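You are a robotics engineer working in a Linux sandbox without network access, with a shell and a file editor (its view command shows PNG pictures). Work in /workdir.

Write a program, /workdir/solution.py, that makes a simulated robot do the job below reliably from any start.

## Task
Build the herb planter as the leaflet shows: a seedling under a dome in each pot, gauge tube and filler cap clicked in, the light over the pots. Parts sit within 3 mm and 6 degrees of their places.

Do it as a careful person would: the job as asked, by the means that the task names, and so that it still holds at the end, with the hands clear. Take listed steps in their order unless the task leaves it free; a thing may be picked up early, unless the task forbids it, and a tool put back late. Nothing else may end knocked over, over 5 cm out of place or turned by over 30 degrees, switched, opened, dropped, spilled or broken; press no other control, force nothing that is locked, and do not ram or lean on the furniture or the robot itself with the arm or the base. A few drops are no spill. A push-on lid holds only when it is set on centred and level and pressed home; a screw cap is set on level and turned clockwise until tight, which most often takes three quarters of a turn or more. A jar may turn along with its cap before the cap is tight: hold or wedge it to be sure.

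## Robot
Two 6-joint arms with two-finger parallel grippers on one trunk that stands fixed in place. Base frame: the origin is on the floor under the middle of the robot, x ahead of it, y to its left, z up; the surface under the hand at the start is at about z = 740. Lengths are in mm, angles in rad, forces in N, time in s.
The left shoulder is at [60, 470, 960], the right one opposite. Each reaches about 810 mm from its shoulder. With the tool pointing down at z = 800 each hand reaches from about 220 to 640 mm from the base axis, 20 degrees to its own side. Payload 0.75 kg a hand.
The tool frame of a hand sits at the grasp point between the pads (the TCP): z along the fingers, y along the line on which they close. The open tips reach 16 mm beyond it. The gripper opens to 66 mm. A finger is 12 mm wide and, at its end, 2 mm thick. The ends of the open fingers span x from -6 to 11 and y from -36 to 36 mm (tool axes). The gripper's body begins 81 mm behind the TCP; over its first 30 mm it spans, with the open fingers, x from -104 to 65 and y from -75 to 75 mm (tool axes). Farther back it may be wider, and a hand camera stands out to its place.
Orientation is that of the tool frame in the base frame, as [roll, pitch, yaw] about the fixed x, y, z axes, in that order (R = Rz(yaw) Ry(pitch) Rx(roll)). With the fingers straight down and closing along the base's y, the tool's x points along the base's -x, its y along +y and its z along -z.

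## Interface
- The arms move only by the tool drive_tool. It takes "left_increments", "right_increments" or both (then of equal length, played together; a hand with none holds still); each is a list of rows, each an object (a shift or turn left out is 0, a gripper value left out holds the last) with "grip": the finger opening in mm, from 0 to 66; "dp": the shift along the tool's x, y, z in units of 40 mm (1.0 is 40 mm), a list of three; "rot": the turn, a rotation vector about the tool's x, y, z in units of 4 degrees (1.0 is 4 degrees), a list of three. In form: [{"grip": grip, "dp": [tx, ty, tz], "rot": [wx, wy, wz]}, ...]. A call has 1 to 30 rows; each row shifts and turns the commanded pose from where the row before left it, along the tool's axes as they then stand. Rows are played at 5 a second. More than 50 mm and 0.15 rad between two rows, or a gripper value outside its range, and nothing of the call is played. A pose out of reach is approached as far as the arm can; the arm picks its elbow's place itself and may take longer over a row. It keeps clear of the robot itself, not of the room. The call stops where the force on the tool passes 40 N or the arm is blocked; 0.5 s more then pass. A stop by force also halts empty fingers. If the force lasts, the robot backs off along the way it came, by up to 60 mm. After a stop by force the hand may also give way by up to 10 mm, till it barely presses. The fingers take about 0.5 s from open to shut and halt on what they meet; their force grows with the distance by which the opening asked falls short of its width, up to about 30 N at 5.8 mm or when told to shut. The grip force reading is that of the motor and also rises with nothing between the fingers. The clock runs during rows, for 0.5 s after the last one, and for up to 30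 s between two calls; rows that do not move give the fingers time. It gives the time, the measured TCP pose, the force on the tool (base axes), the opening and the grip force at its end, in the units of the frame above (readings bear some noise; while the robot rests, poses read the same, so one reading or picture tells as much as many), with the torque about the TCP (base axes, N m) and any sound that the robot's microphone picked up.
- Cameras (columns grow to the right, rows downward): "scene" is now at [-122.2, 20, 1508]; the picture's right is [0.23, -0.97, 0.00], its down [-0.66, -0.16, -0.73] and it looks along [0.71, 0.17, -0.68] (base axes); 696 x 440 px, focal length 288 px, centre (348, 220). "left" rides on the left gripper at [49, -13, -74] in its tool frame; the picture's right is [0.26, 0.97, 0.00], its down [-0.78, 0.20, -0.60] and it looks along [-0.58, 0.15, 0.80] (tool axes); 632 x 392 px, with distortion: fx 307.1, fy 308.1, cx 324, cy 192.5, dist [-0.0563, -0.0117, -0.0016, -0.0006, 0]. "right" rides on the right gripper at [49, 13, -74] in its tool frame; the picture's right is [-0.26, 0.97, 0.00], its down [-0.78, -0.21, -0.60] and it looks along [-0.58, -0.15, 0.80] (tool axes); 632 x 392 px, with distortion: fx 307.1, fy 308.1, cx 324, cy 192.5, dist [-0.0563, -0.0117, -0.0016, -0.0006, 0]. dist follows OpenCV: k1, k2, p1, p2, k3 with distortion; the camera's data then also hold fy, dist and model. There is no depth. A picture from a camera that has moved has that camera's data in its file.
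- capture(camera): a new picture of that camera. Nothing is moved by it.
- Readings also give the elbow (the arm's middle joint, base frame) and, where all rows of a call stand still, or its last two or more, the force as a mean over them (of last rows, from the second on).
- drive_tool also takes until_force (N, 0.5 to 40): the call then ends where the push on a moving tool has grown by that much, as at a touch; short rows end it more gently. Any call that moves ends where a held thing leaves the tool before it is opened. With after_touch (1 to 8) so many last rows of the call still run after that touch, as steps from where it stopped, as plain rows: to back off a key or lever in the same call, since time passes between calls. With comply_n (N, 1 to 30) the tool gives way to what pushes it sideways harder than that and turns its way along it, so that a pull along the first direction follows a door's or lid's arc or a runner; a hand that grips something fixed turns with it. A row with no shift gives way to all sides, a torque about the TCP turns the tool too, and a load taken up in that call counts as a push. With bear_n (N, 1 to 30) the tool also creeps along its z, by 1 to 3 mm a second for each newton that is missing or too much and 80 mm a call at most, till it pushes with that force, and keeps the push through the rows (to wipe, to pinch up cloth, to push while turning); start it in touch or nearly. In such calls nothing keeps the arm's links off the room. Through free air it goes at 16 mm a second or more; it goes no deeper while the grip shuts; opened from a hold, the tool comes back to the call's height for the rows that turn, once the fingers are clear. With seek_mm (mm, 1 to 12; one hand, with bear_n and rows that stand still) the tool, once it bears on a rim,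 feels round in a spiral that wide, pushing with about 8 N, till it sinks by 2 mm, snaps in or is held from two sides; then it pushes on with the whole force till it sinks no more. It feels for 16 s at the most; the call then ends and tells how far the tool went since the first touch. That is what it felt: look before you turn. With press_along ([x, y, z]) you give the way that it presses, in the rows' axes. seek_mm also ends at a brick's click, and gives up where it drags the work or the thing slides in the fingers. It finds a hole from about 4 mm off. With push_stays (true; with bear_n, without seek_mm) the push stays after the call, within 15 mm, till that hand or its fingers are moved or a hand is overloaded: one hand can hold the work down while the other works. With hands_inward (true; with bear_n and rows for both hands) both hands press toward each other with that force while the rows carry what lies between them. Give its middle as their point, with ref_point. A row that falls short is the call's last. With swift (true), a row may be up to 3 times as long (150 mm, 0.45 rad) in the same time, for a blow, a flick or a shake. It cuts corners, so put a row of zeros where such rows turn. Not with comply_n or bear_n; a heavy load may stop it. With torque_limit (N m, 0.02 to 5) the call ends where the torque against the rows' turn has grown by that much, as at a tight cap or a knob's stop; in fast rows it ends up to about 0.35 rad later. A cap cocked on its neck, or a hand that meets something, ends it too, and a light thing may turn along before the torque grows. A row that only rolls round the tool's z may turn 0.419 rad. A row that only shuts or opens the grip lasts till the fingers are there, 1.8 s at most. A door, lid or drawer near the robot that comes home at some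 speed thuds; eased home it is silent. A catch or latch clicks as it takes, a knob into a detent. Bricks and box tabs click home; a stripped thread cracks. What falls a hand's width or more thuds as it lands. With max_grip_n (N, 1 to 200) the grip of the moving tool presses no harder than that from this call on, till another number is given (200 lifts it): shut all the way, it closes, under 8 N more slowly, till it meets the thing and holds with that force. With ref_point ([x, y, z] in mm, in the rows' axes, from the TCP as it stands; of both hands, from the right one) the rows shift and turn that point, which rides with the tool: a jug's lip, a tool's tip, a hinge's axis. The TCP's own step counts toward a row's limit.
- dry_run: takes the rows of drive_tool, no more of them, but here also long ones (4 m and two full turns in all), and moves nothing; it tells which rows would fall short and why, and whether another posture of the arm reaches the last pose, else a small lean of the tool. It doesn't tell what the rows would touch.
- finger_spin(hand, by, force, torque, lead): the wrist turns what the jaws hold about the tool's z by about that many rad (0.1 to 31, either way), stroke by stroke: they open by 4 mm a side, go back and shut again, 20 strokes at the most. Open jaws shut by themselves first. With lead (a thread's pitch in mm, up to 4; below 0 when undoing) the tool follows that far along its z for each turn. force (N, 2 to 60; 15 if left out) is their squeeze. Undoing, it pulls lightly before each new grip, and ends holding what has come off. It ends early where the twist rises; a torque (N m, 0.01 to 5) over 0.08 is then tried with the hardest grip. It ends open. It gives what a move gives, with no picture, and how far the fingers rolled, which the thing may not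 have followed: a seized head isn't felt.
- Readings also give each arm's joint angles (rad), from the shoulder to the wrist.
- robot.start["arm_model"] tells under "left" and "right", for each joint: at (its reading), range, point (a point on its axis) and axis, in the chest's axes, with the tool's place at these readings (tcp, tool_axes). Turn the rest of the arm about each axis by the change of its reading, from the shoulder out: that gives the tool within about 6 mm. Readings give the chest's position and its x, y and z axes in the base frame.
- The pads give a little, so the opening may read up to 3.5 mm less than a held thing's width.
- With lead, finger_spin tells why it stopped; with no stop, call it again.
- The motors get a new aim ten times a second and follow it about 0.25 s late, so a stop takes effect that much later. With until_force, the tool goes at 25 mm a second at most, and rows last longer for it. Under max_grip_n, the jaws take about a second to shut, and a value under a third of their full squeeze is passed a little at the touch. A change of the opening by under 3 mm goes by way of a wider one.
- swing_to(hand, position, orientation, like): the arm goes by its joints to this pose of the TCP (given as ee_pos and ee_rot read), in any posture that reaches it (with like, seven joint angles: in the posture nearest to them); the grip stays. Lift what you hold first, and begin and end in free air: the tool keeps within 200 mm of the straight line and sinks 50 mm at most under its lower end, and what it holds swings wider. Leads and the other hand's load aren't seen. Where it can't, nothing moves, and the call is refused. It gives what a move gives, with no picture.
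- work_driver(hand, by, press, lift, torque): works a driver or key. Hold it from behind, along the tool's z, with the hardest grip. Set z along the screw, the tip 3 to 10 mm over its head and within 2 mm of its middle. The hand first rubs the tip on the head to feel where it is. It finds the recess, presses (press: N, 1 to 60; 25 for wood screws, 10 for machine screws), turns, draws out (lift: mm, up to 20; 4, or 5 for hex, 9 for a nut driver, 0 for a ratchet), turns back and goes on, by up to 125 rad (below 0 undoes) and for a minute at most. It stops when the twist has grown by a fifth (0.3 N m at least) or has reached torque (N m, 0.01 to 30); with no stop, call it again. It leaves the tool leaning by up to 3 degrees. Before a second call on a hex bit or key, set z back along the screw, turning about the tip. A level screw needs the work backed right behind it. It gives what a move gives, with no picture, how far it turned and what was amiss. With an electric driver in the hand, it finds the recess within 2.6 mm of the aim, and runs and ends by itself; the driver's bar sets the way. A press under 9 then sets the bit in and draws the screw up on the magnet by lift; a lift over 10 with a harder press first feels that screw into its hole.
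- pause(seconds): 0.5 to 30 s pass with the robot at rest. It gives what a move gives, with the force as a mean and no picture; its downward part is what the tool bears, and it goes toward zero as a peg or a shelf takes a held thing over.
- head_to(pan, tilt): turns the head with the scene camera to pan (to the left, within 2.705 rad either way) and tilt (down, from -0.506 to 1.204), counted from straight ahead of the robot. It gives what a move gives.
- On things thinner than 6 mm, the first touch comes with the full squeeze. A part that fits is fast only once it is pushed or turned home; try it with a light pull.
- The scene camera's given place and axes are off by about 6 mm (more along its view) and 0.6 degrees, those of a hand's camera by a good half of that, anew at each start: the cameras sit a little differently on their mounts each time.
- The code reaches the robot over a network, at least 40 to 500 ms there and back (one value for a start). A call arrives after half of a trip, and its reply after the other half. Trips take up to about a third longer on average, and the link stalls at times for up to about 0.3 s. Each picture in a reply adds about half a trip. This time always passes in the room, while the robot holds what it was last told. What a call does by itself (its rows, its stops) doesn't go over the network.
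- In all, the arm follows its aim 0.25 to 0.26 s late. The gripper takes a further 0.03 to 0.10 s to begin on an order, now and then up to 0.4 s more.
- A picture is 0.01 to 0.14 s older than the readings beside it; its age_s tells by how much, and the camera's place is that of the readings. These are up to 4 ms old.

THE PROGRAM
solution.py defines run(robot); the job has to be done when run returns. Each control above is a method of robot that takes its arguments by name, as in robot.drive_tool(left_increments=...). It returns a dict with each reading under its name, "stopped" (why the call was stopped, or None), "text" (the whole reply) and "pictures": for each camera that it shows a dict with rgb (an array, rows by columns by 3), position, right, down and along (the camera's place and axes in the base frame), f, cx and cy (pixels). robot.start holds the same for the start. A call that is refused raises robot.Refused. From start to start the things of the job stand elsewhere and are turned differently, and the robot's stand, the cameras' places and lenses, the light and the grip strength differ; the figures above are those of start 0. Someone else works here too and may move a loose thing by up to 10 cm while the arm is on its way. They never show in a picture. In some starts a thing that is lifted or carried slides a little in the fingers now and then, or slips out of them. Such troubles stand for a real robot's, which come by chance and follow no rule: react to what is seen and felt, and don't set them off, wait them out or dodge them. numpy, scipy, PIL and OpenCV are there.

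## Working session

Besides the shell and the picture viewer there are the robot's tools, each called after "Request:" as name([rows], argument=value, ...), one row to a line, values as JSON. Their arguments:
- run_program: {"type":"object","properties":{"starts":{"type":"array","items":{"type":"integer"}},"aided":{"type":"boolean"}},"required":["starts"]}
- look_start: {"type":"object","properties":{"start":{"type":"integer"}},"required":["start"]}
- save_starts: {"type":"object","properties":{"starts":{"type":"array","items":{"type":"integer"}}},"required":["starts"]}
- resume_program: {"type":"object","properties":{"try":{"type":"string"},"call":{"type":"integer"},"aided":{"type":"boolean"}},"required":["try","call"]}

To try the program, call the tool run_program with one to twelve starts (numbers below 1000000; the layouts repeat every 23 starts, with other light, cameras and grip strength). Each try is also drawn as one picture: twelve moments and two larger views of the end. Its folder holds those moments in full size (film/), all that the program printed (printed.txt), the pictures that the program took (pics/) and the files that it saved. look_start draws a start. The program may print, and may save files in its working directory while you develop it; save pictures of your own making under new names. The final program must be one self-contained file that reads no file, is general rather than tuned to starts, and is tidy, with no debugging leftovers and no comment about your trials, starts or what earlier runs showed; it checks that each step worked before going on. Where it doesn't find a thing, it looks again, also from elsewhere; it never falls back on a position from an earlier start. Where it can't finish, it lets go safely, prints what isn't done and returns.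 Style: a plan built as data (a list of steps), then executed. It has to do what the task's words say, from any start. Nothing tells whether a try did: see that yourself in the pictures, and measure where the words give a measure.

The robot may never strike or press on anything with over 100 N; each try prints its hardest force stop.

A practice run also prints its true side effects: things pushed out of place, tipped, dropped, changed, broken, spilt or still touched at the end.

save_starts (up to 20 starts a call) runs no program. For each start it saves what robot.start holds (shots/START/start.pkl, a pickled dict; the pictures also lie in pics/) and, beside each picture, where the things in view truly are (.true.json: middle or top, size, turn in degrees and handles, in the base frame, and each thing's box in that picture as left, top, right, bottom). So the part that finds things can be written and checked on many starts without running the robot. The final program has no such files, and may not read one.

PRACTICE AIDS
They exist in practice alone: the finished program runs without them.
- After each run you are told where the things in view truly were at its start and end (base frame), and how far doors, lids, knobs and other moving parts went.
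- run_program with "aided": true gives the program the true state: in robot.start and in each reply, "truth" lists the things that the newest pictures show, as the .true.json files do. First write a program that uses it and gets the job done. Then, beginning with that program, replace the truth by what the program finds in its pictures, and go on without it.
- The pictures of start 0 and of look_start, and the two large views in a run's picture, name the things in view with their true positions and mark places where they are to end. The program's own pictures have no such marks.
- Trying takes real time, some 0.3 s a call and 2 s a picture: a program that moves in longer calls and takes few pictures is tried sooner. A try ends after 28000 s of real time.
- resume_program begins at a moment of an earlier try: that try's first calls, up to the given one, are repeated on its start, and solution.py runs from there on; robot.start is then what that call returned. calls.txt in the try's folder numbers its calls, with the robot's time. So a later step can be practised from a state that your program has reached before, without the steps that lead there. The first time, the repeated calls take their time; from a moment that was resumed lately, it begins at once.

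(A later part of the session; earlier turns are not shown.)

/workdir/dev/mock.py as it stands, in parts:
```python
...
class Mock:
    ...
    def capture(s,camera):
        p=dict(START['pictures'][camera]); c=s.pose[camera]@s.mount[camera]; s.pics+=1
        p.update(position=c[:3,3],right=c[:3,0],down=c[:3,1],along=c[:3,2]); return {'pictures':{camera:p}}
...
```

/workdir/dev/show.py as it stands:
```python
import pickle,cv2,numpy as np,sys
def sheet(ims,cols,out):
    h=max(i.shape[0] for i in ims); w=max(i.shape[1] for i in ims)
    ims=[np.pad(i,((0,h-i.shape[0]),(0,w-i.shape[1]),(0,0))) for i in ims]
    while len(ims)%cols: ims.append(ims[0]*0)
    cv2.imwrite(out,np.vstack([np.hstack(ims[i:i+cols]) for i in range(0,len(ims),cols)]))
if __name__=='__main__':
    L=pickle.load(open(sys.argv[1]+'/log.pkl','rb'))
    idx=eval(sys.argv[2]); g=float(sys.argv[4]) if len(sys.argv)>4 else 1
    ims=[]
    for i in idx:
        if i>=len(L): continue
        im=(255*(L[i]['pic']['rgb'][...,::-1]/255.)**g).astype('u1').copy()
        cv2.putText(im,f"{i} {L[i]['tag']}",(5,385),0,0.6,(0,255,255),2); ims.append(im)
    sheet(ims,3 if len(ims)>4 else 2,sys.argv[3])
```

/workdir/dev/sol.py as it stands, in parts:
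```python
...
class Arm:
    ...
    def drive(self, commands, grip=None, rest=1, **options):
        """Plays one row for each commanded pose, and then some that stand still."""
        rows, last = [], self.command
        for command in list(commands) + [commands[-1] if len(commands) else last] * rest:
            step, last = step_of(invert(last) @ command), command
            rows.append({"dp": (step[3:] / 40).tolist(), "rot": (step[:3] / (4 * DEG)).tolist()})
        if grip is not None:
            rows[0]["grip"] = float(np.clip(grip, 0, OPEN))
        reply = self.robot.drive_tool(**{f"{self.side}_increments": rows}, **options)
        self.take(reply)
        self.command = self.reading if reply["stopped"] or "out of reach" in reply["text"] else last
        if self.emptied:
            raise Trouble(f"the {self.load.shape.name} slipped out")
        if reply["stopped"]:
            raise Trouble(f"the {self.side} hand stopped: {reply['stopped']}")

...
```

View /tmp/v.png

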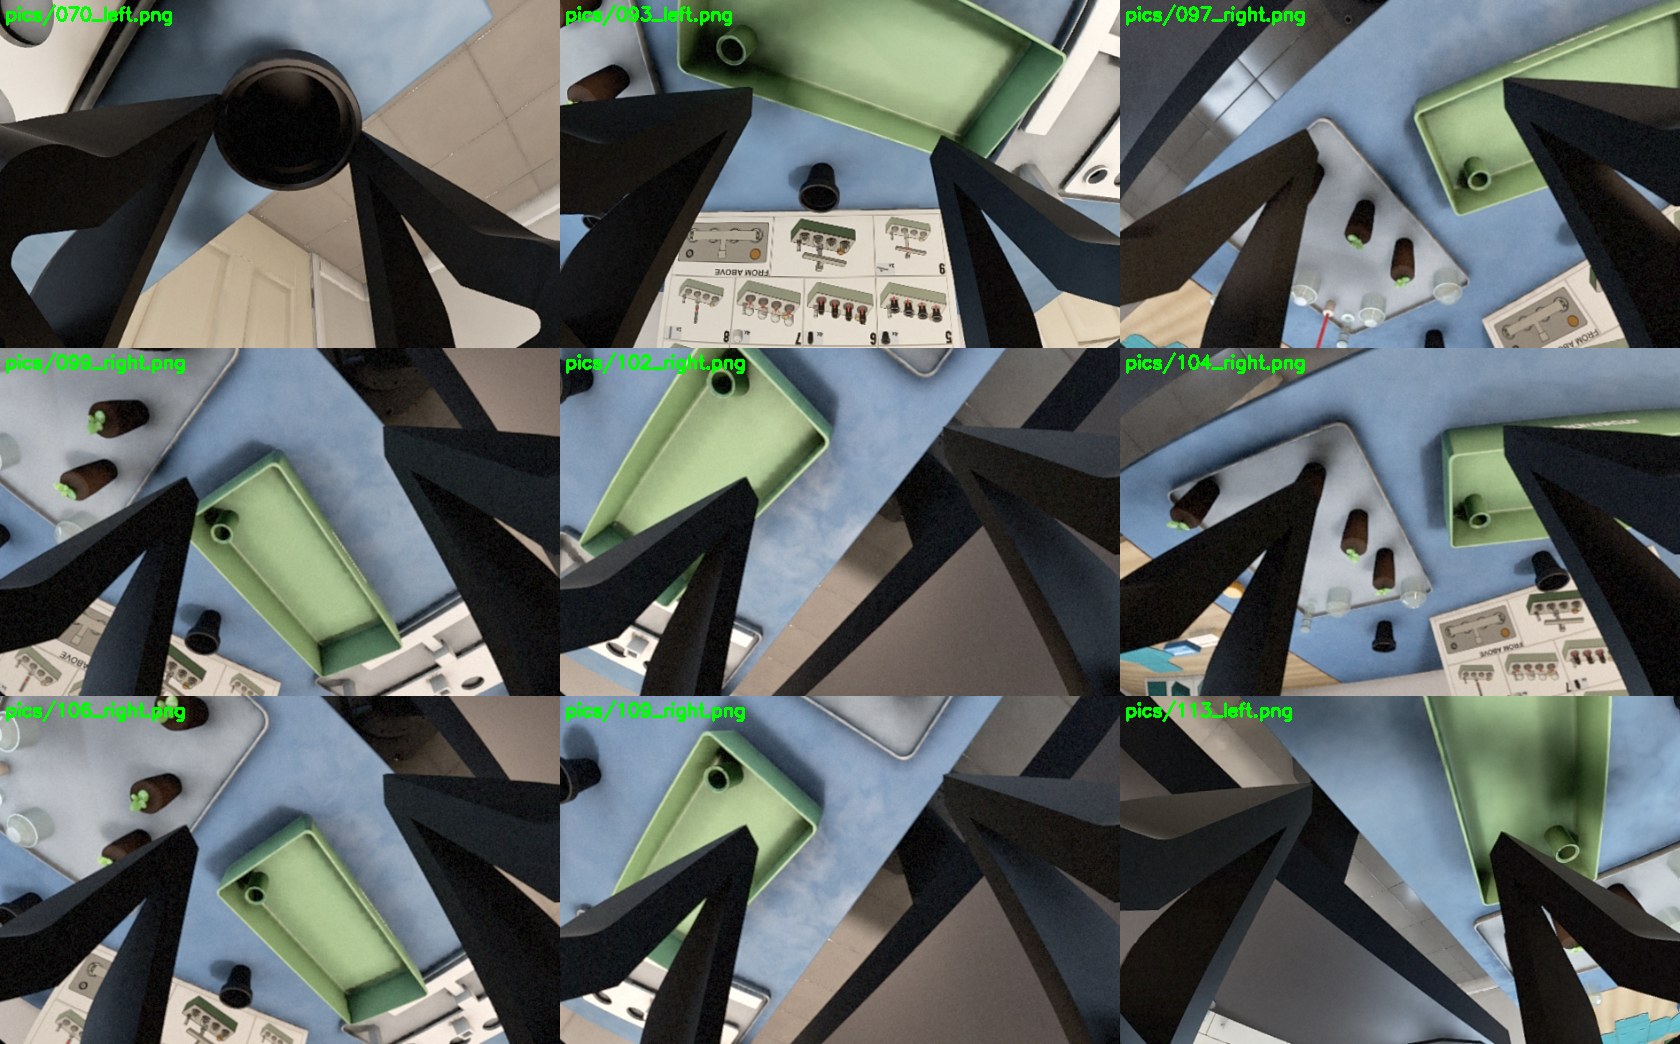

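```bash
cd /workdir; cp solution.py dev/final_037.py; cat > solution.py <<'E'
import sys
def run(robot):
    for k in range(2):
        d=robot.capture(camera='scene')
        for t in d.get('truth') or []:
            if 'pot' in t['name'] or 'trough' in t['name']: print(t['name'],t['centre'],t.get('yaw'),t.get('turn'))
        r=robot.pause(seconds=1.5); print(r['left_ee_pos'],r['left_finger_gap'])
E
```

```text
(no output)
```

Request:
resume_program(try="037_start109", call=65, aided=true)

```text
start 109: the program ran to its end; ended at 161 s after 4 calls; force stops 0; side effects: planter pot1 is still touched; picture: runs/038_start109/film.png
truly, at the start (base frame, mm): planter trough middle [465.0, 43.0, 770.0], turned -94.0 degrees; planter deck middle [414.0, 432.0, 763.0], turned 180.0 degrees; seedling pot middle [304.0, -72.0, 766.0], turned -119.0 degrees; basil seedling middle [288.0, -361.0, 780.0], turned 56.0 degrees; seedling dome middle [394.0, -527.0, 761.0], turned 103.0 degrees; seedling pot middle [285.0, 66.0, 766.0], turned 50.0 degrees; basil seedling middle [478.0, -204.0, 780.0], turned -83.0 degrees; seedling dome middle [452.0, -378.0, 765.0], turned 122.0 degrees; seedling pot middle [586.0, 27.0, 766.0], turned -91.0 degrees; basil seedling middle [396.0, -208.0, 780.0], turned -5.0 degrees; seedling dome middle [551.0, -322.0, 765.0], turned -173.0 degrees; seedling pot middle [694.0, -295.0, 766.0], turned 110.0 degrees; basil seedling middle [316.0, -225.0, 780.0], turned 173.0 degrees; seedling dome middle [571.0, -191.0, 765.0], turned 143.0 degrees; level float middle [515.0, -390.0, 788.0], turned -90.0 degrees; light post middle [538.0, 298.0, 809.0], turned -90.0 degrees
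truly, at the end (base frame, mm): planter trough middle [413.0, 59.0, 770.0], turned -103.0 degrees; planter deck middle [414.0, 432.0, 763.0], turned 180.0 degrees; seedling pot middle [113.0, -22.0, 174.0], turned -19.0 degrees; basil seedling middle [288.0, -361.0, 780.0], turned 56.0 degrees; seedling dome middle [394.0, -527.0, 761.0], turned 103.0 degrees; seedling pot middle [314.0, 577.0, 766.0], turned 165.0 degrees; basil seedling middle [478.0, -204.0, 780.0], turned -83.0 degrees; seedling dome middle [452.0, -378.0, 765.0], turned 122.0 degrees; seedling pot middle [586.0, 27.0, 766.0], turned -91.0 degrees; basil seedling middle [396.0, -208.0, 780.0], turned -5.0 degrees; seedling dome middle [551.0, -322.0, 765.0], turned -173.0 degrees; seedling pot middle [694.0, -295.0, 766.0], turned 110.0 degrees; basil seedling middle [316.0, -225.0, 780.0], turned 173.0 degrees; seedling dome middle [571.0, -191.0, 765.0], turned 143.0 degrees; level float middle [515.0, -390.0, 788.0], turned -90.0 degrees; light post middle [538.0, 298.0, 809.0], turned -90.0 degrees
planter trough [413.0, 59.0, 770.0] -103.0 None
seedling pot [112.0, -29.0, 175.0] -42.0 None
seedling pot [314.0, 577.0, 766.0] 165.0 None
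seedling pot [586.0, 27.0, 766.0] -91.0 None
seedling pot [694.0, -295.0, 766.0] 110.0 None
[400.4, 41.7, 827.4] 17.9
planter trough [413.0, 59.0, 770.0] -103.0 None
seedling pot [113.0, -22.0, 174.0] -19.0 None
seedling pot [314.0, 577.0, 766.0] 165.0 None
seedling pot [586.0, 27.0, 766.0] -91.0 None
seedling pot [694.0, -295.0, 766.0] 110.0 None
[400.2, 41.8, 826.8] 17.9
```

View /workdir/runs/037_start99/film.png

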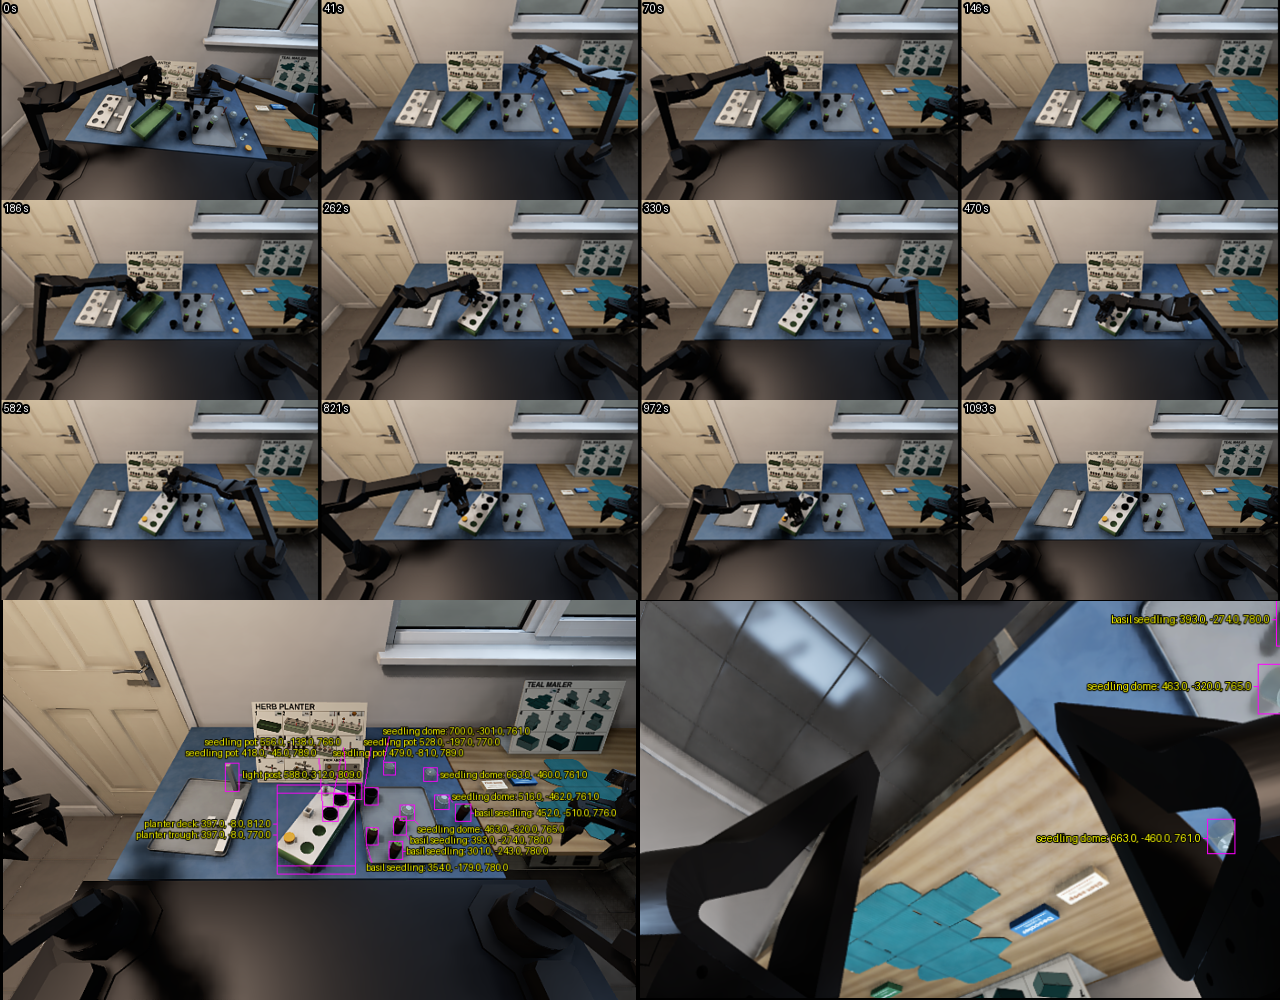

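```bash
cd /workdir; cp dev/final_037.py solution.py; cd runs/037_start99; cat printed.txt; ls pics/*.png | xargs -n1 basename | tr '\n' ' '; echo; sed -n 150,400p calls.txt | sed 's/ s / /; s/drive_tool/d/; s/capture/C/' | tr '\n' ';'
```

```text
Trying again, since the pot is not where it was.
Trying again, since the pot is not where it was.
Trying again, since something is in the way of the left hand.
Trying again, since something is in the way of the left hand.
Trying again, since the pot is not where it was.
Trying again, since the pot is not where it was.
Trying again, since something is in the way of the left hand.
Trying again, since the pot is not where it was.
Trying again, since something is in the way of the left hand.
Trying again, since something is in the way of the left hand.
Trying again, since the pot is not where it was.
Trying again, since the pot is not where it was.
Not done: pot 1, pot 2, seedling 1, seedling 2, seedling 3, seedling 4, dome 1, dome 2, dome 3, dome 4, post, lamp
000_left.png 000_right.png 000_scene.png 005_scene.png 008_right.png 010_right.png 013_right.png 015_right.png 018_right.png 020_right.png 023_right.png 025_right.png 028_right.png 030_right.png 035_left.png 037_left.png 040_left.png 042_left.png 045_left.png 047_left.png 050_left.png 052_left.png 057_right.png 060_right.png 070_right.png 083_left.png 087_left.png 101_left.png 103_left.png 107_left.png 120_left.png 123_left.png 140_left.png 143_right.png 147_right.png 155_right.png 158_right.png 169_right.png 187_right.png 190_right.png 194_right.png 205_right.png 208_right.png 219_right.png 222_right.png 230_right.png 233_right.png 252_right.png 255_right.png 262_right.png 265_right.png 276_right.png 278_right.png 281_right.png 289_right.png 292_right.png 305_right.png 307_right.png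 311_right.png 313_right.png 315_right.png 318_right.png 323_left.png 325_left.png 327_left.png 330_left.png 333_left.png 340_left.png 343_left.png 351_left.png 354_left.png 358_left.png 361_left.png 363_left.png 365_left.png 368_left.png 372_left.png 374_left.png 377_left.png 379_left.png 382_left.png 390_left.png 393_left.png 397_left.png 399_left.png 401_left.png 403_left.png 407_left.png 414_left.png 417_left.png 425_left.png 428_left.png 432_left.png 434_left.png 436_left.png 438_left.png 441_left.png 
150 398.1 d;151 399.8 d;152 402.5 d;153 403.6 swing_to;154 406.2 d;155 406.6 C;156 412.7 d;157 417.2 d;158 417.6 C;159 420.4 d;160 422.5 d;161 422.9 C;162 425.4 d;163 427.3 d;164 429.2 d;165 431.6 d;166 433.9 d;167 435.6 d;168 438.3 d;169 445.3 d;170 451.6 d;171 451.9 C;172 454.9 d;173 457.2 d;174 457.6 C;175 460.3 d;176 462.6 d;177 464.9 d;178 468.6 d;179 470.3 d;180 472.4 d;181 474.9 d;182 476.1 swing_to;183 482.0 d;184 482.4 C;185 485.2 d;186 487.4 d;187 487.8 C;188 490.2 d;189 492.3 d;190 494.4 d;191 496.1 d;192 498.9 d;193 506.0 d;194 506.4 C;195 509.6 d;196 511.8 d;197 512.3 C;198 514.7 d;199 516.9 d;200 518.8 d;201 521.1 d;202 523.4 d;203 525.7 d;204 528.0 d;205 530.3 d;206 532.6 d;207 534.9 d;208 538.6 d;209 540.3 d;210 542.8 d;211 545.7 d;212 546.9 swing_to;213 551.6 d;214 552.0 C;215 554.5 d;216 556.8 d;217 557.2 C;218 559.7 d;219 561.6 d;220 563.6 d;221 565.3 d;222 568.0 d;223 572.4 d;224 572.8 C;225 576.0 d;226 578.3 d;227 578.7 C;228 581.6 d;229 583.6 d;230 585.7 d;231 587.6 d;232 589.5 d;233 591.4 d;234 593.9 d;235 595.1 swing_to;236 597.4 d;237 597.8 C;238 602.7 d;239 603.1 C;240 605.6 d;241 608.0 d;242 608.3 C;243 610.9 d;244 612.8 d;245 614.7 d;246 616.4 d;247 619.1 d;248 623.9 d;249 624.3 C;250 627.2 d;251 629.5 d;252 629.9 C;253 632.8 d;254 634.6 d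;255 636.8 d;256 638.6 d;257 640.9 d;258 643.2 d;259 645.4 d;260 647.0 d;261 649.5 d;262 650.7 swing_to;263 654.0 d;264 654.4 C;265 660.0 d;266 660.4 C;267 663.6 d;268 664.8 swing_to;269 668.1 d;270 668.5 C;271 672.9 d;272 673.2 C;273 677.6 d;274 678.0 C;275 692.4 d;276 692.8 C;277 696.3 d;278 697.5 swing_to;279 703.5 d;280 710.0 d;281 710.4 C;282 714.7 d;283 715.1 C;284 718.8 d;285 719.2 C;286 738.2 d;287 738.6 C;288 741.3 d;289 743.6 d;290 744.1 C;291 747.0 d;292 748.9 d;293 750.8 d;294 753.7 d;295 754.8 swing_to;296 769.3 d;297 769.7 C;298 772.4 d;299 774.7 d;300 775.1 C;301 777.8 d;302 779.7 d;303 781.6 d;304 784.5 d;305 785.6 swing_to;306 801.6 d;307 802.0 C;308 804.8 d;309 807.1 d;310 807.5 C;311 811.1 d;312 812.2 swing_to;313 816.4 d;314 816.8 C;315 821.1 d;316 821.5 C;317 825.3 d;318 825.7 C;319 845.0 d;320 845.4 C;321 848.0 d;322 850.3 d;323 850.7 C;324 854.2 d;325 855.4 swing_to;326 859.5 d;327 859.9 C;328 864.2 d;329 864.6 C;330 868.4 d;331 868.7 C;332 889.3 d;333 889.7 C;334 892.4 d;335 894.7 d;336 895.1 C;337 897.7 d;338 899.6 d;339 901.8 d;340 904.7 d;341 905.8 swing_to;342 922.0 d;343 922.5 C;344 925.2 d;345 927.5 d;346 927.9 C;347 931.5 d;348 932.6 swing_to;349 936.0 d;350 936.4 C;351 940.7 d;352 941.1 C;353 944.9 d;354 945.2 C;355 966.5 d;356 966.9 C;357 969.7 d;358 972.0 d;359 972.4 C;360 975.3 d;361 977.3 d;362 979.2 d;363 982.0 d;364 983.2 swing_to;365 1000.0 d;366 1000.3 C;367 1003.1 d;368 1005.4 d;369 1005.8 C;370 1008.6 d;371 1010.6 d;372 1012.5 d;373 1015.4 d;374 1016.6 swing_to;375 1032.9 d;376 1033.3 C;377 1036.1 d;378 1038.4 d;379 1038.8 C;380 1042.4 d;381 1043.5 swing_to;382 1047.7 d;383 1048.1 C;384 1052.4 d;385 1052.8 C;386 1056.5 d;387 1056.9 C;388 1076.8 d;389 1077.2 C;390 1079.9 d;391 1082.2 d;392 1082.6 C;393 1086.2 d;394 1087.3 swing_to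;395 1092.5 d;
```

```bash
cd /workdir/dev; cat > pv.py <<'E'
import sys,cv2,glob
from show import sheet
run=glob.glob(f'/workdir/runs/{sys.argv[1]}*')[0]
ims=[]
for n in sys.argv[2:]:
    f=glob.glob(f'{run}/pics/{int(n):03d}_*.png')[0]
    im=cv2.imread(f); im=(255*(im/255.)**.75).astype('u1'); im=cv2.resize(im,(506,314),interpolation=cv2.INTER_AREA); cv2.putText(im,f.split('/')[-1],(5,20),0,.6,(0,255,0),2); ims.append(im)
sheet(ims,3,'/tmp/v.png')
E
python pv.py 037_start99 305 307 311 313 315 318 323 325 327 330 333 340
```

```text
(no output)
```

View /tmp/v.png

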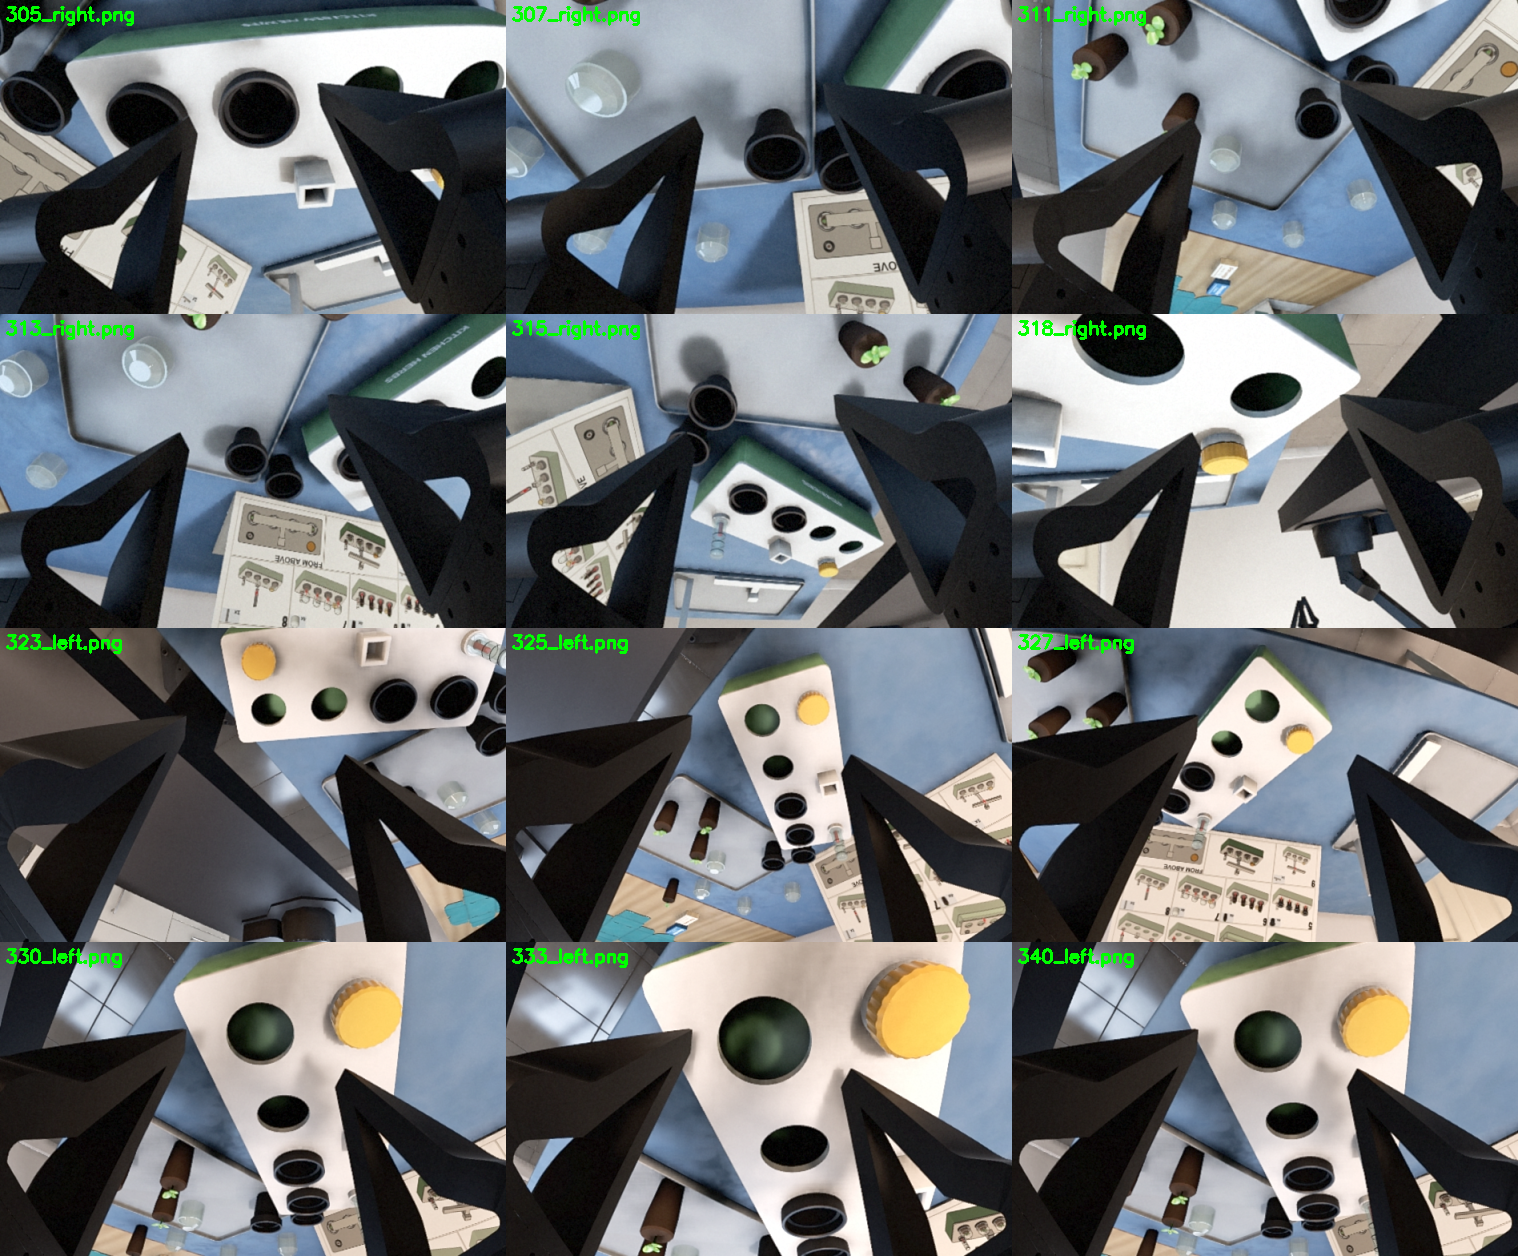

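```bash
cd /workdir/dev; cat b1.py; cat rv3.py; cat /workdir/runs/037_start99/pics/323_left.json; ls /workdir/runs/*/review*.pkl | wc -l; cat ed.py build.py final.py
```

```text
from bench import *
ALL=RUNS+[runof(s) for s in range(23,46)]
def views_of(rn):
    if rn[:2]=='01': V,cal,T,L=load(rn); return V
    return load_run(rn)[0]
def judge(W,rn):
    k=int(rn.split('start')[1])%23; T=pickle.load(open(f'/workdir/dev/worlds/w{k}.pkl','rb'))[0]; R=[Thing(SHP[n],p) for n,p in T]
    same=lambda a,b:a.shape is b.shape and length(a.middle-b.middle)<22 and abs(a.middle[2]-b.middle[2])<(3 if a.shape.grain<5 else 6) and abs(tilt_of(a.pose)-tilt_of(b.pose))<.3
    f=lambda t:(t.shape.name,t.middle.round().astype(int).tolist(),round(tilt_of(t.pose)/DEG))
    return [f(r) for r in R if not any(same(r,t) for t in W.things)],[f(t) for t in W.things if not any(same(r,t) for r in R)]
if __name__=='__main__':
    for rn in ALL[int(sys.argv[1])::2]:
        V=views_of(rn); W=World(); t=time.process_time()
        try: W.calibrate(V[0],V[1:])
        except Trouble as e: print(rn,e)
        for v in V: v.forget()
        pickle.dump((W,V),open(f'/tmp/pre/{rn}.pkl','wb'))
        m,x=judge(W,rn); print(rn,len(V),'%.0fs'%(time.process_time()-t),[a for a in m if a[0] in('trough','deck','lamp','leaflet')],x,flush=True)
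from harness import *
import harness,glob
fs=sorted(glob.glob('/workdir/runs/03[45]*/review*.pkl'))[int(sys.argv[1])::2]
for f in fs:
    try: w,views,a=pickle.load(open(f,'rb'))
    except Exception as e: print(f,'unreadable'); continue
    if all(t is w.base for t in w.lost): continue
    old=list(w.things); out=[]; lost=[t.shape.name for t in w.lost]
    sol.log=lambda *a:out.append(a)
    t0=time.process_time(); harness._rev(w,views,a[0],ALIKE)
    new=[t for t in w.things if t not in old]
    res=[]
    for t in new:
        c=[o for o in out if o[0]=='candidate' and length(o[2]-t.middle)<1]
        res.append((t.shape.name,t.middle.round().astype(int).tolist(),round(tilt_of(t.pose)/DEG),c[0][4] if c else 'seated'))
    print(f[14:-4],lost,'%.0fs'%(time.process_time()-t0),res,flush=True)
{"position": [372.3, 136.3, 1084.5], "right": [0.8196, -0.5687, -0.0697], "down": [-0.3786, -0.6287, 0.6793], "along": [-0.4302, -0.5304, -0.7306], "f": 307.1, "cx": 324.0, "cy": 192.5, "fy": 308.1, "dist": [-0.0563, -0.0117, -0.0016, -0.0006, 0], "model": "radial", "age_s": 0.043}213
def sub(p,*pairs):
    p='/workdir/dev/src/'+p.removesuffix('.py')+'.py'; s=open(p).read()
    for a,b in zip(pairs[::2],pairs[1::2]):
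        assert s.count(a)==1,(p,a,s.count(a)); s=s.replace(a,b)
    open(p,'w').write(s)
def cut(p,a,b,new):
    p='/workdir/dev/src/'+p.removesuffix('.py')+'.py'; s=open(p).read(); i=s.index(a); j=s.index(b,i) if b else len(s)
    open(p,'w').write(s[:i]+new+s[j:])
import glob,sys
src='\n\n'.join(open(f).read().rstrip('\n')+'\n' for f in sorted(glob.glob('/workdir/dev/src/*.py')))
import os
if open('/workdir/dev/sol.py').read()!=src: open('/workdir/dev/sol.tmp','w').write(src); os.replace('/workdir/dev/sol.tmp','/workdir/dev/sol.py')
"""Writes the self-contained program: sol.py without the logging calls."""
import re,sys,ast
out=[l for l in open('/workdir/dev/sol.py').read().split('\n') if not re.match(r'\s*(log|show_route|dump)\(',l)]
src='\n'.join(out); ast.parse(src); assert not re.search(r'(?<![.\w])(log|show_route|dump)\(',src)
open(sys.argv[1],'w').write(src); print(len(out),'lines; longest',max(map(len,out)))
```

```bash
cd /workdir/dev; cat src/40_vision.py
```

```text
# ---------------------------------------------------------------- pictures

# One finger's hull: x, distance from the gripping plane, z in the tool's axes; and its three plain edges.
FINGER = np.array([(-0.32, -0.73, 12.74), (9.92, -0.58, 13.0), (9.15, 1.25, 13.0), (-22.9, 5.4, -51), (23.0, 28.6, -53.5),
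                   (26, 6, -51), (-23, 28, -53), (21, 30, -76), (-21, 30, -76), (21, 7, -76), (-21, 7, -76)])
FINGER_EDGES = ((0, 3, 0.05, 0.7, 16), (0, 1, 0.2, 0.8, 5), (2, 4, 0.05, 0.6, 16))


def finger_corners(gap):
    return [(FINGER + (0, gap / 2, 0)) * (1, sign, 1) for sign in (1, -1)]


class Fingers:
    """The open fingers as a shape in the tool's axes."""

    clear, marks, middle, radius = False, (), np.zeros(3), 60.0

    def __init__(self, gap):
        lines = [(corners[a], corners[b] - corners[a], np.linspace(*shares)[:, None])
                 for corners in finger_corners(gap) for a, b, *shares in FINGER_EDGES]
        self.points = np.vstack([start + shares * way for start, way, shares in lines])
        self.spans = np.vstack([(shares[1] - shares[0] + 0 * shares) * way for _, way, shares in lines])

    def edges(self, eye):
        return self.points, self.spans


class Thing:
    def __init__(self, shape, pose):
        self.shape, self.pose = shape, pose

    @property
    def middle(self):
        return carry(self.pose, self.shape.middle)

    def distance(self, points):
        return self.shape.distance(carry(invert(self.pose), points))

    def hides(self, points, eye):
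        back = invert(self.pose)
        return self.shape.blocks(carry(back, points), carry(back, eye), 0.6)


def ramp(values, low, high):
    return np.clip((values - low) / (high - low), 0, 1)


def balanced(rgb):
    """A picture's log colours, freed of exposure and colour cast by the blue of the table."""
    logs = np.log(cv2.GaussianBlur(rgb.astype(np.float32), (0, 0), 0.8) + 8)
    where = lattice([1], np.linspace(-0.6, 0.6, rgb.shape[0]), np.linspace(-1, 1, rgb.shape[1])).astype(np.float32)
    some, colours = where[::13], logs.reshape(-1, 3)[::13]
    cast = np.array([[0.2] * 3, [0.0] * 3, [0.0] * 3])
    for _ in range(4):
        red, green, blue = (colours - some @ cast).T
        table = (blue - red > 0.28) & (np.abs(green - (red + blue) / 2) < 0.12) & (green > 4.0)
        if table.sum() > 400:
            spots, excess = some[table], colours[table] - (4.35, 4.61, 4.83)
            light = excess.mean(1, keepdims=True)
            cast = np.linalg.solve(spots.T @ spots + np.diag([0, 50, 50]), spots.T @ (excess - light))
            cast[0] += np.median(light)
    return logs - (where @ cast.astype(np.float32)).reshape(logs.shape)


def colours_of(rgb):
    """How well each pixel matches each named colour, from 0 to 255."""
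    red, green, blue = balanced(rgb).transpose(2, 0, 1)
    light, tint, cool = (red + green + blue) / 3, green - (red + blue) / 2, blue - red
    plain = ramp(np.abs(cool), 0.4, 0.25) * ramp(tint, 0.16, 0.1)
    matches = {
        "green": ramp(tint, 0.14, 0.24) * ramp(green - red, 0, 0.06) * ramp(light, 2.8, 3.2),
        "blue": ramp(cool, 0.2, 0.35) * ramp(light, 3.0, 3.4) * ramp(tint, 0.2, 0.12),
        "white": plain * ramp(light, 4.9, 5.2),
        "pale": plain * ramp(light, 4.0, 4.4),
        "dark": ramp(light, 3.9, 3.4) * ramp(tint, 0.25, 0.15),
        "orange": ramp(-cool, 0.45, 0.7) * ramp(tint, 0.04, 0.12) * ramp(light, 4.1, 4.5),
        "red": ramp(red - green, 0.3, 0.55) * ramp(red, 3.9, 4.3),
    }
    return {name: (255 * match).astype(np.uint8) for name, match in matches.items()}


class View:
    """One picture, with the camera's pose as the calibration corrects it."""

    def __init__(self, picture, calibration=None, gap=66.0):
        left, _, right = np.linalg.svd(np.array([picture["right"], picture["down"], picture["along"]], float).T)
        self.given = frame(picture["position"], left @ right)
        self.focal = np.array([picture["f"], picture.get("fy", picture["f"])])
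        self.centre = np.array([picture["cx"], picture["cy"]])
        self.lens = np.array(picture.get("dist", np.zeros(5)), float)
        self.rgb = np.asarray(picture["rgb"], np.uint8)
        self.calibration, self.gap = calibration, gap
        self.reading = calibration and self.given @ invert(calibration.given_mount)
        self.slack = np.zeros(6)
        self.spread = np.repeat((0.07 * DEG, 0.4) if calibration else (0.8 * DEG, 8.0), 3)
        self.layers = {}
        self.update()

    def update(self):
        if self.calibration:
            self.tool = self.calibration.true_pose(self.reading)
            self.pose = self.tool @ self.calibration.mount @ motion(self.slack)
        else:
            self.pose = self.given @ motion(self.slack)
        self.eye = self.pose[:3, 3]

    def pixels(self, local):
        """Where points given in the camera's axes show; far outside if they are not in front."""
        depth = np.maximum(local[..., 2], 1e-3)
        x, y = local[..., 0] / depth, local[..., 1] / depth
        k1, k2, p1, p2, _ = self.lens.tolist()
        x, y = np.clip(x, -50, 50), np.clip(y, -50, 50)
        r2 = np.minimum(x * x + y * y, 2.2)
        gain = 1 + r2 * (k1 + r2 * k2) + 2 * (p1 * y + p2 * x) * (r2 < 2.2)
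        return np.stack([(x * gain + p2 * r2) * float(self.focal[0]) + float(self.centre[0]),
                         (y * gain + p1 * r2) * float(self.focal[1]) + float(self.centre[1])], -1)

    def project(self, points):
        return self.pixels((points - self.eye) @ self.pose[:3, :3])

    def layer(self, name):
        """The open area, the smoothed picture, a colour's match or, for a blur, the edges' directions."""
        if name not in self.layers:
            if name == "open":
                self.layers[name] = self.open_area()
            elif name == "smooth":
                self.layers[name] = cv2.GaussianBlur(self.rgb.astype(np.uint16) * 64, (0, 0), 0.6)
            elif isinstance(name, str):
                self.layers.update(colours_of(self.rgb))
            else:
                self.layers[name] = self.edge_field(name)
        return self.layers[name]

    def edge_field(self, blur):
        smooth = cv2.GaussianBlur(self.rgb.astype(np.float32), (0, 0), 0.8)
        gx, gy = (cv2.Sobel(smooth, cv2.CV_32F, *order, scale=0.125) for order in ((1, 0), (0, 1)))
        xx, yy, xy = (gx * gx).sum(2), (gy * gy).sum(2), (gx * gy).sum(2)
        field = np.dstack([xx - yy, 2 * xy]) / (xx + yy + 16)[..., None] * self.layer("open")[..., None]
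        return np.rint(127 * cv2.GaussianBlur(field, (0, 0), blur)).astype(np.int8)

    def open_area(self):
        """1 where the picture shows the room, 0 on the fingers and at the border."""
        area = np.zeros(self.rgb.shape[:2], np.uint8)
        area[3:-3, 3:-3] = 1
        if self.calibration:
            to_camera = invert(self.calibration.mount)
            for corners in finger_corners(self.gap):
                between = np.linspace(0, 1, 9)[:, None, None, None]
                local = carry(to_camera, (corners[:, None] * between + corners * (1 - between)).reshape(-1, 3))
                hull = cv2.convexHull(np.rint(self.pixels(local[local[:, 2] > 8])).astype(np.int32))
                cv2.fillConvexPoly(area, hull, 0)
                cv2.polylines(area, [hull], True, 0, 7)
        return area

    def unexplained(self, things, floors=()):
        """The open area without what the known things cover, and without the edges of the floors."""
        area = self.layer("open").copy()
        for floor in floors:
            points, spans = floor.shape.edges(carry(invert(floor.pose), self.eye))
            ends = carry(invert(self.pose) @ floor.pose, np.stack([points - spans / 2, points + spans / 2], 1))
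            cv2.polylines(area, list(np.rint(self.pixels(ends[(ends[..., 2] > 60).all(1)])).astype(np.int32)), False, 0, 4)
        for thing in things:
            local = carry(invert(self.pose) @ thing.pose, thing.shape.skin)
            if self.faces(thing) and (local[:, 2] > 20).any():
                hull = cv2.convexHull(np.rint(self.pixels(local[local[:, 2] > 20])).astype(np.int32))
                cv2.fillConvexPoly(area, hull, 0)
                cv2.polylines(area, [hull], True, 0, 3)
        return area

    def look_up(self, name, pixels):
        layer = self.layer(name) if isinstance(name, (str, float)) else name
        columns = np.clip(pixels[..., 0] + 0.5, 0, layer.shape[1] - 1).astype(np.intp)
        rows = np.clip(pixels[..., 1] + 0.5, 0, layer.shape[0] - 1).astype(np.intp)
        return layer[rows, columns]

    def shows(self, points, others=()):
        """Which points lie in the open part of the picture and behind none of the other things."""
        shown = self.look_up("open", self.project(points)) > 0
        for other in others:
            if other.shape.clear or not shown.any():
                continue
            ways, middle = points - self.eye, other.middle - self.eye
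            along = np.clip(ways @ middle / (ways * ways).sum(1), 0, 1)
            near = np.flatnonzero(shown & (np.linalg.norm(along[:, None] * ways - middle, axis=1) < other.shape.radius))
            if len(near):
                shown[near] = ~other.hides(points[near], self.eye)
        return shown

    def weight(self, point):
        """How much this picture counts for what stands at a point."""
        return min(1.0, 400 / length(point - self.eye)) ** 2 if self.calibration else 0.3

    def faces(self, thing):
        """Whether any of the thing may be in the picture."""
        local = carry(invert(self.pose), thing.middle)
        return bool((np.abs(local[:2]) - local[2] * np.array([1.2, 0.75]) < 1.6 * thing.shape.radius).all())

    def find_edges(self, pixels, normals, reach):
        """For each pixel, the way along its normal to the likeliest edge, and whether there is one."""
        ways = np.arange(-reach - 1.5, reach + 1.6, 0.5)
        spots = (pixels[:, None] + ways[:, None] * normals[:, None]).astype(np.float32)
        aside = (normals[:, None, ::-1] * (1, -1)).astype(np.float32)
        profile = sum(cv2.remap(self.layer("smooth"), spots + k * aside, None, cv2.INTER_LINEAR) for k in (-1, 0, 1)) / np.float32(192)
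        slope = np.linalg.norm(profile[:, 4:] - profile[:, :-4] + 2 * (profile[:, 3:-1] - profile[:, 1:-3]), axis=2) / 4
        before, peak, after, ways = slope[:, :-2], slope[:, 1:-1], slope[:, 2:], ways[3:-3]
        merit = peak / (peak + 8) * np.exp(-(ways / reach) ** 2) * ((peak >= before) & (peak > after) & (peak > 2.5))
        pick = np.arange(len(pixels)), merit.argmax(1)
        bend = np.minimum(before[pick] - 2 * peak[pick] + after[pick], -1e-6)
        found = ways[pick[1]] + 0.25 * np.clip((before[pick] - after[pick]) / bend, -1, 1)
        return found, (merit[pick] > 0) * np.minimum(peak[pick] / 8, 1)

    def forget(self):
        self.layers.clear()


# ---------------------------------------------------------------- fitting models to pictures

class Outline:
    """The edges of one thing that one view shows, and where the picture has them."""

    def __init__(self, view, thing, scene):
        self.view, self.thing = view, thing
        points, spans = thing.shape.edges(carry(invert(thing.pose), view.eye))
        shown = view.shows(carry(thing.pose, points), [other for other in scene if other is not thing])
        self.points, self.spans = points[shown], spans[shown]

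    def near(self, point, reach):
        close = np.linalg.norm(self.points - point, axis=1) < reach
        self.points, self.spans = self.points[close], self.spans[close]
        return self

    def trace(self):
        """Where the edges should show, with their normals and weights."""
        pixels = self.view.project(carry(self.thing.pose, self.points))
        along = (self.view.project(carry(self.thing.pose, self.points + 0.1 * self.spans)) - pixels) * 10
        stretch = np.linalg.norm(along, axis=1) + 1e-9
        self.normals, self.weights = along[:, ::-1] * (1, -1) / stretch[:, None], np.minimum(stretch / 5, 1)
        return pixels

    def measure(self, reach):
        pixels = self.trace()
        way, self.strength = self.view.find_edges(pixels, self.normals, reach)
        self.found = pixels + way[:, None] * self.normals
        return self

    def doubt(self, point):
        """How unsure these edges would leave the place of a point of the thing, in mm."""
        self.trace()
        slopes = (self.slopes() @ adjoint(frame(point)))[:, 2:] * (0.01, 1, 1, 1)
        matrix = slopes.T @ (self.weights[:, None] * slopes) / (1 + self.weights.sum() / 80)
        return math.sqrt(np.trace(np.linalg.inv(matrix + np.diag([0.02, 0.02, 0.02, 1.0]))[:3, :3]))

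    def misses(self):
        return ((self.found - self.view.project(carry(self.thing.pose, self.points))) * self.normals).sum(1)

    def slopes(self):
        """How far each edge moves in the picture with a small step of the thing, in the base frame."""
        points = carry(self.thing.pose, self.points)
        pixels = self.view.project(points[:, None] + np.r_[np.zeros((1, 3)), 0.1 * np.eye(3)])
        shifts = ((pixels[:, 1:] - pixels[:, :1]) * self.normals[:, None]).sum(2) * 10
        return np.c_[np.cross(points, shifts), shifts]

    def equations(self, scale):
        misses, slopes = self.misses(), self.slopes()
        weights = self.weights * self.strength / (1 + (misses / scale) ** 2) ** 2 / scale**2
        weights /= 1 + self.weights.sum() / 80
        return slopes.T @ (weights[:, None] * slopes), slopes.T @ (weights * misses)

    def support(self):
        """How much edge lies where the model has it, and how much there should be."""
        return np.array([self.weights @ ((self.strength > 0) & (np.abs(self.misses()) < 1.1)), self.weights.sum()])


class Fit:
    """A thing's pose as a step from a first guess, with its spread in the axes of an anchor."""

    def __init__(self, thing, spread, anchor=None):
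        self.thing, self.guess, self.spread = thing, thing.pose, np.array(spread, float)
        self.anchor = frame(thing.pose[:3, 3]) if anchor is None else anchor
        self.step, self.doubt, self.agreed, self.seen = np.zeros(6), self.spread, 0.0, 0.0

    def update(self):
        self.thing.pose = self.anchor @ motion(self.step) @ invert(self.anchor) @ self.guess

    def slopes(self):
        return adjoint(self.anchor @ frame(self.step[3:]))

    @property
    def support(self):
        return self.agreed / max(self.seen, 1e-6)

    @property
    def rating(self):
        """About 1 where the pictures show the thing as they should, and less where they show little of it."""
        return self.agreed / (self.seen + 3) / self.thing.shape.sharp


def spread_of(shift, height, tilt, yaw):
    return np.array([tilt * DEG, tilt * DEG, yaw * DEG, shift, shift, height])


def adjust(views, fits, scene, reaches=(5, 3, 2), calibrate=False):
    """Moves the things, and with calibrate the cameras too, till the models' edges lie on the pictures'."""
    unknowns = {id(fit): (fit.step, fit.spread) for fit in fits}
    for view in views if calibrate else ():
        unknowns[id(view)] = (view.slack, view.spread)
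        if view.calibration:
            unknowns[id(view.calibration)] = (view.calibration.values, Calibration.SPREAD)
    ends = np.cumsum([len(values) for values, _ in unknowns.values()])
    places = {key: np.arange(end - len(unknowns[key][0]), end) for key, end in zip(unknowns, ends)}
    firmness = np.concatenate([spread for _, spread in unknowns.values()]) ** -2.0
    for index, reach in enumerate(reaches):
        if index in (0, len(reaches) - 1):
            outlines = [(fit, Outline(view, fit.thing, scene)) for view in views for fit in fits if view.faces(fit.thing)]
            outlines = [(fit, outline) for fit, outline in outlines if len(outline.points) > 3]
        for _, outline in outlines:
            outline.measure(reach)
        for _ in range(3):
            matrix, pull = np.diag(firmness), -firmness * np.concatenate([values for values, _ in unknowns.values()])
            cameras = {view: camera_slopes(view) for view in views} if calibrate else {}
            for fit, outline in outlines:
                terms = [(id(fit), fit.slopes())] + cameras.get(outline.view, [])
                place, slopes = np.concatenate([places[key] for key, _ in terms]), np.hstack([s for _, s in terms])
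                own_matrix, own_pull = outline.equations(0.4 * reach)
                matrix[np.ix_(place, place)] += slopes.T @ own_matrix @ slopes
                pull[place] += slopes.T @ own_pull
            change = np.linalg.solve(matrix, pull)
            for key, (values, _) in unknowns.items():
                values += change[places[key]]
            for item in fits + list(cameras):
                item.update()
    doubts = np.sqrt(np.diag(np.linalg.inv(matrix)))
    for fit in fits:
        fit.doubt = doubts[places[id(fit)]]
        fit.agreed, fit.seen = sum((outline.support() for owner, outline in outlines if owner is fit), np.zeros(2))
    return outlines


def camera_slopes(view):
    terms = [(id(view), -adjoint(view.pose))]
    if view.calibration:
        terms.append((id(view.calibration), -view.calibration.slopes(view.reading, view.pose)))
    return terms
```

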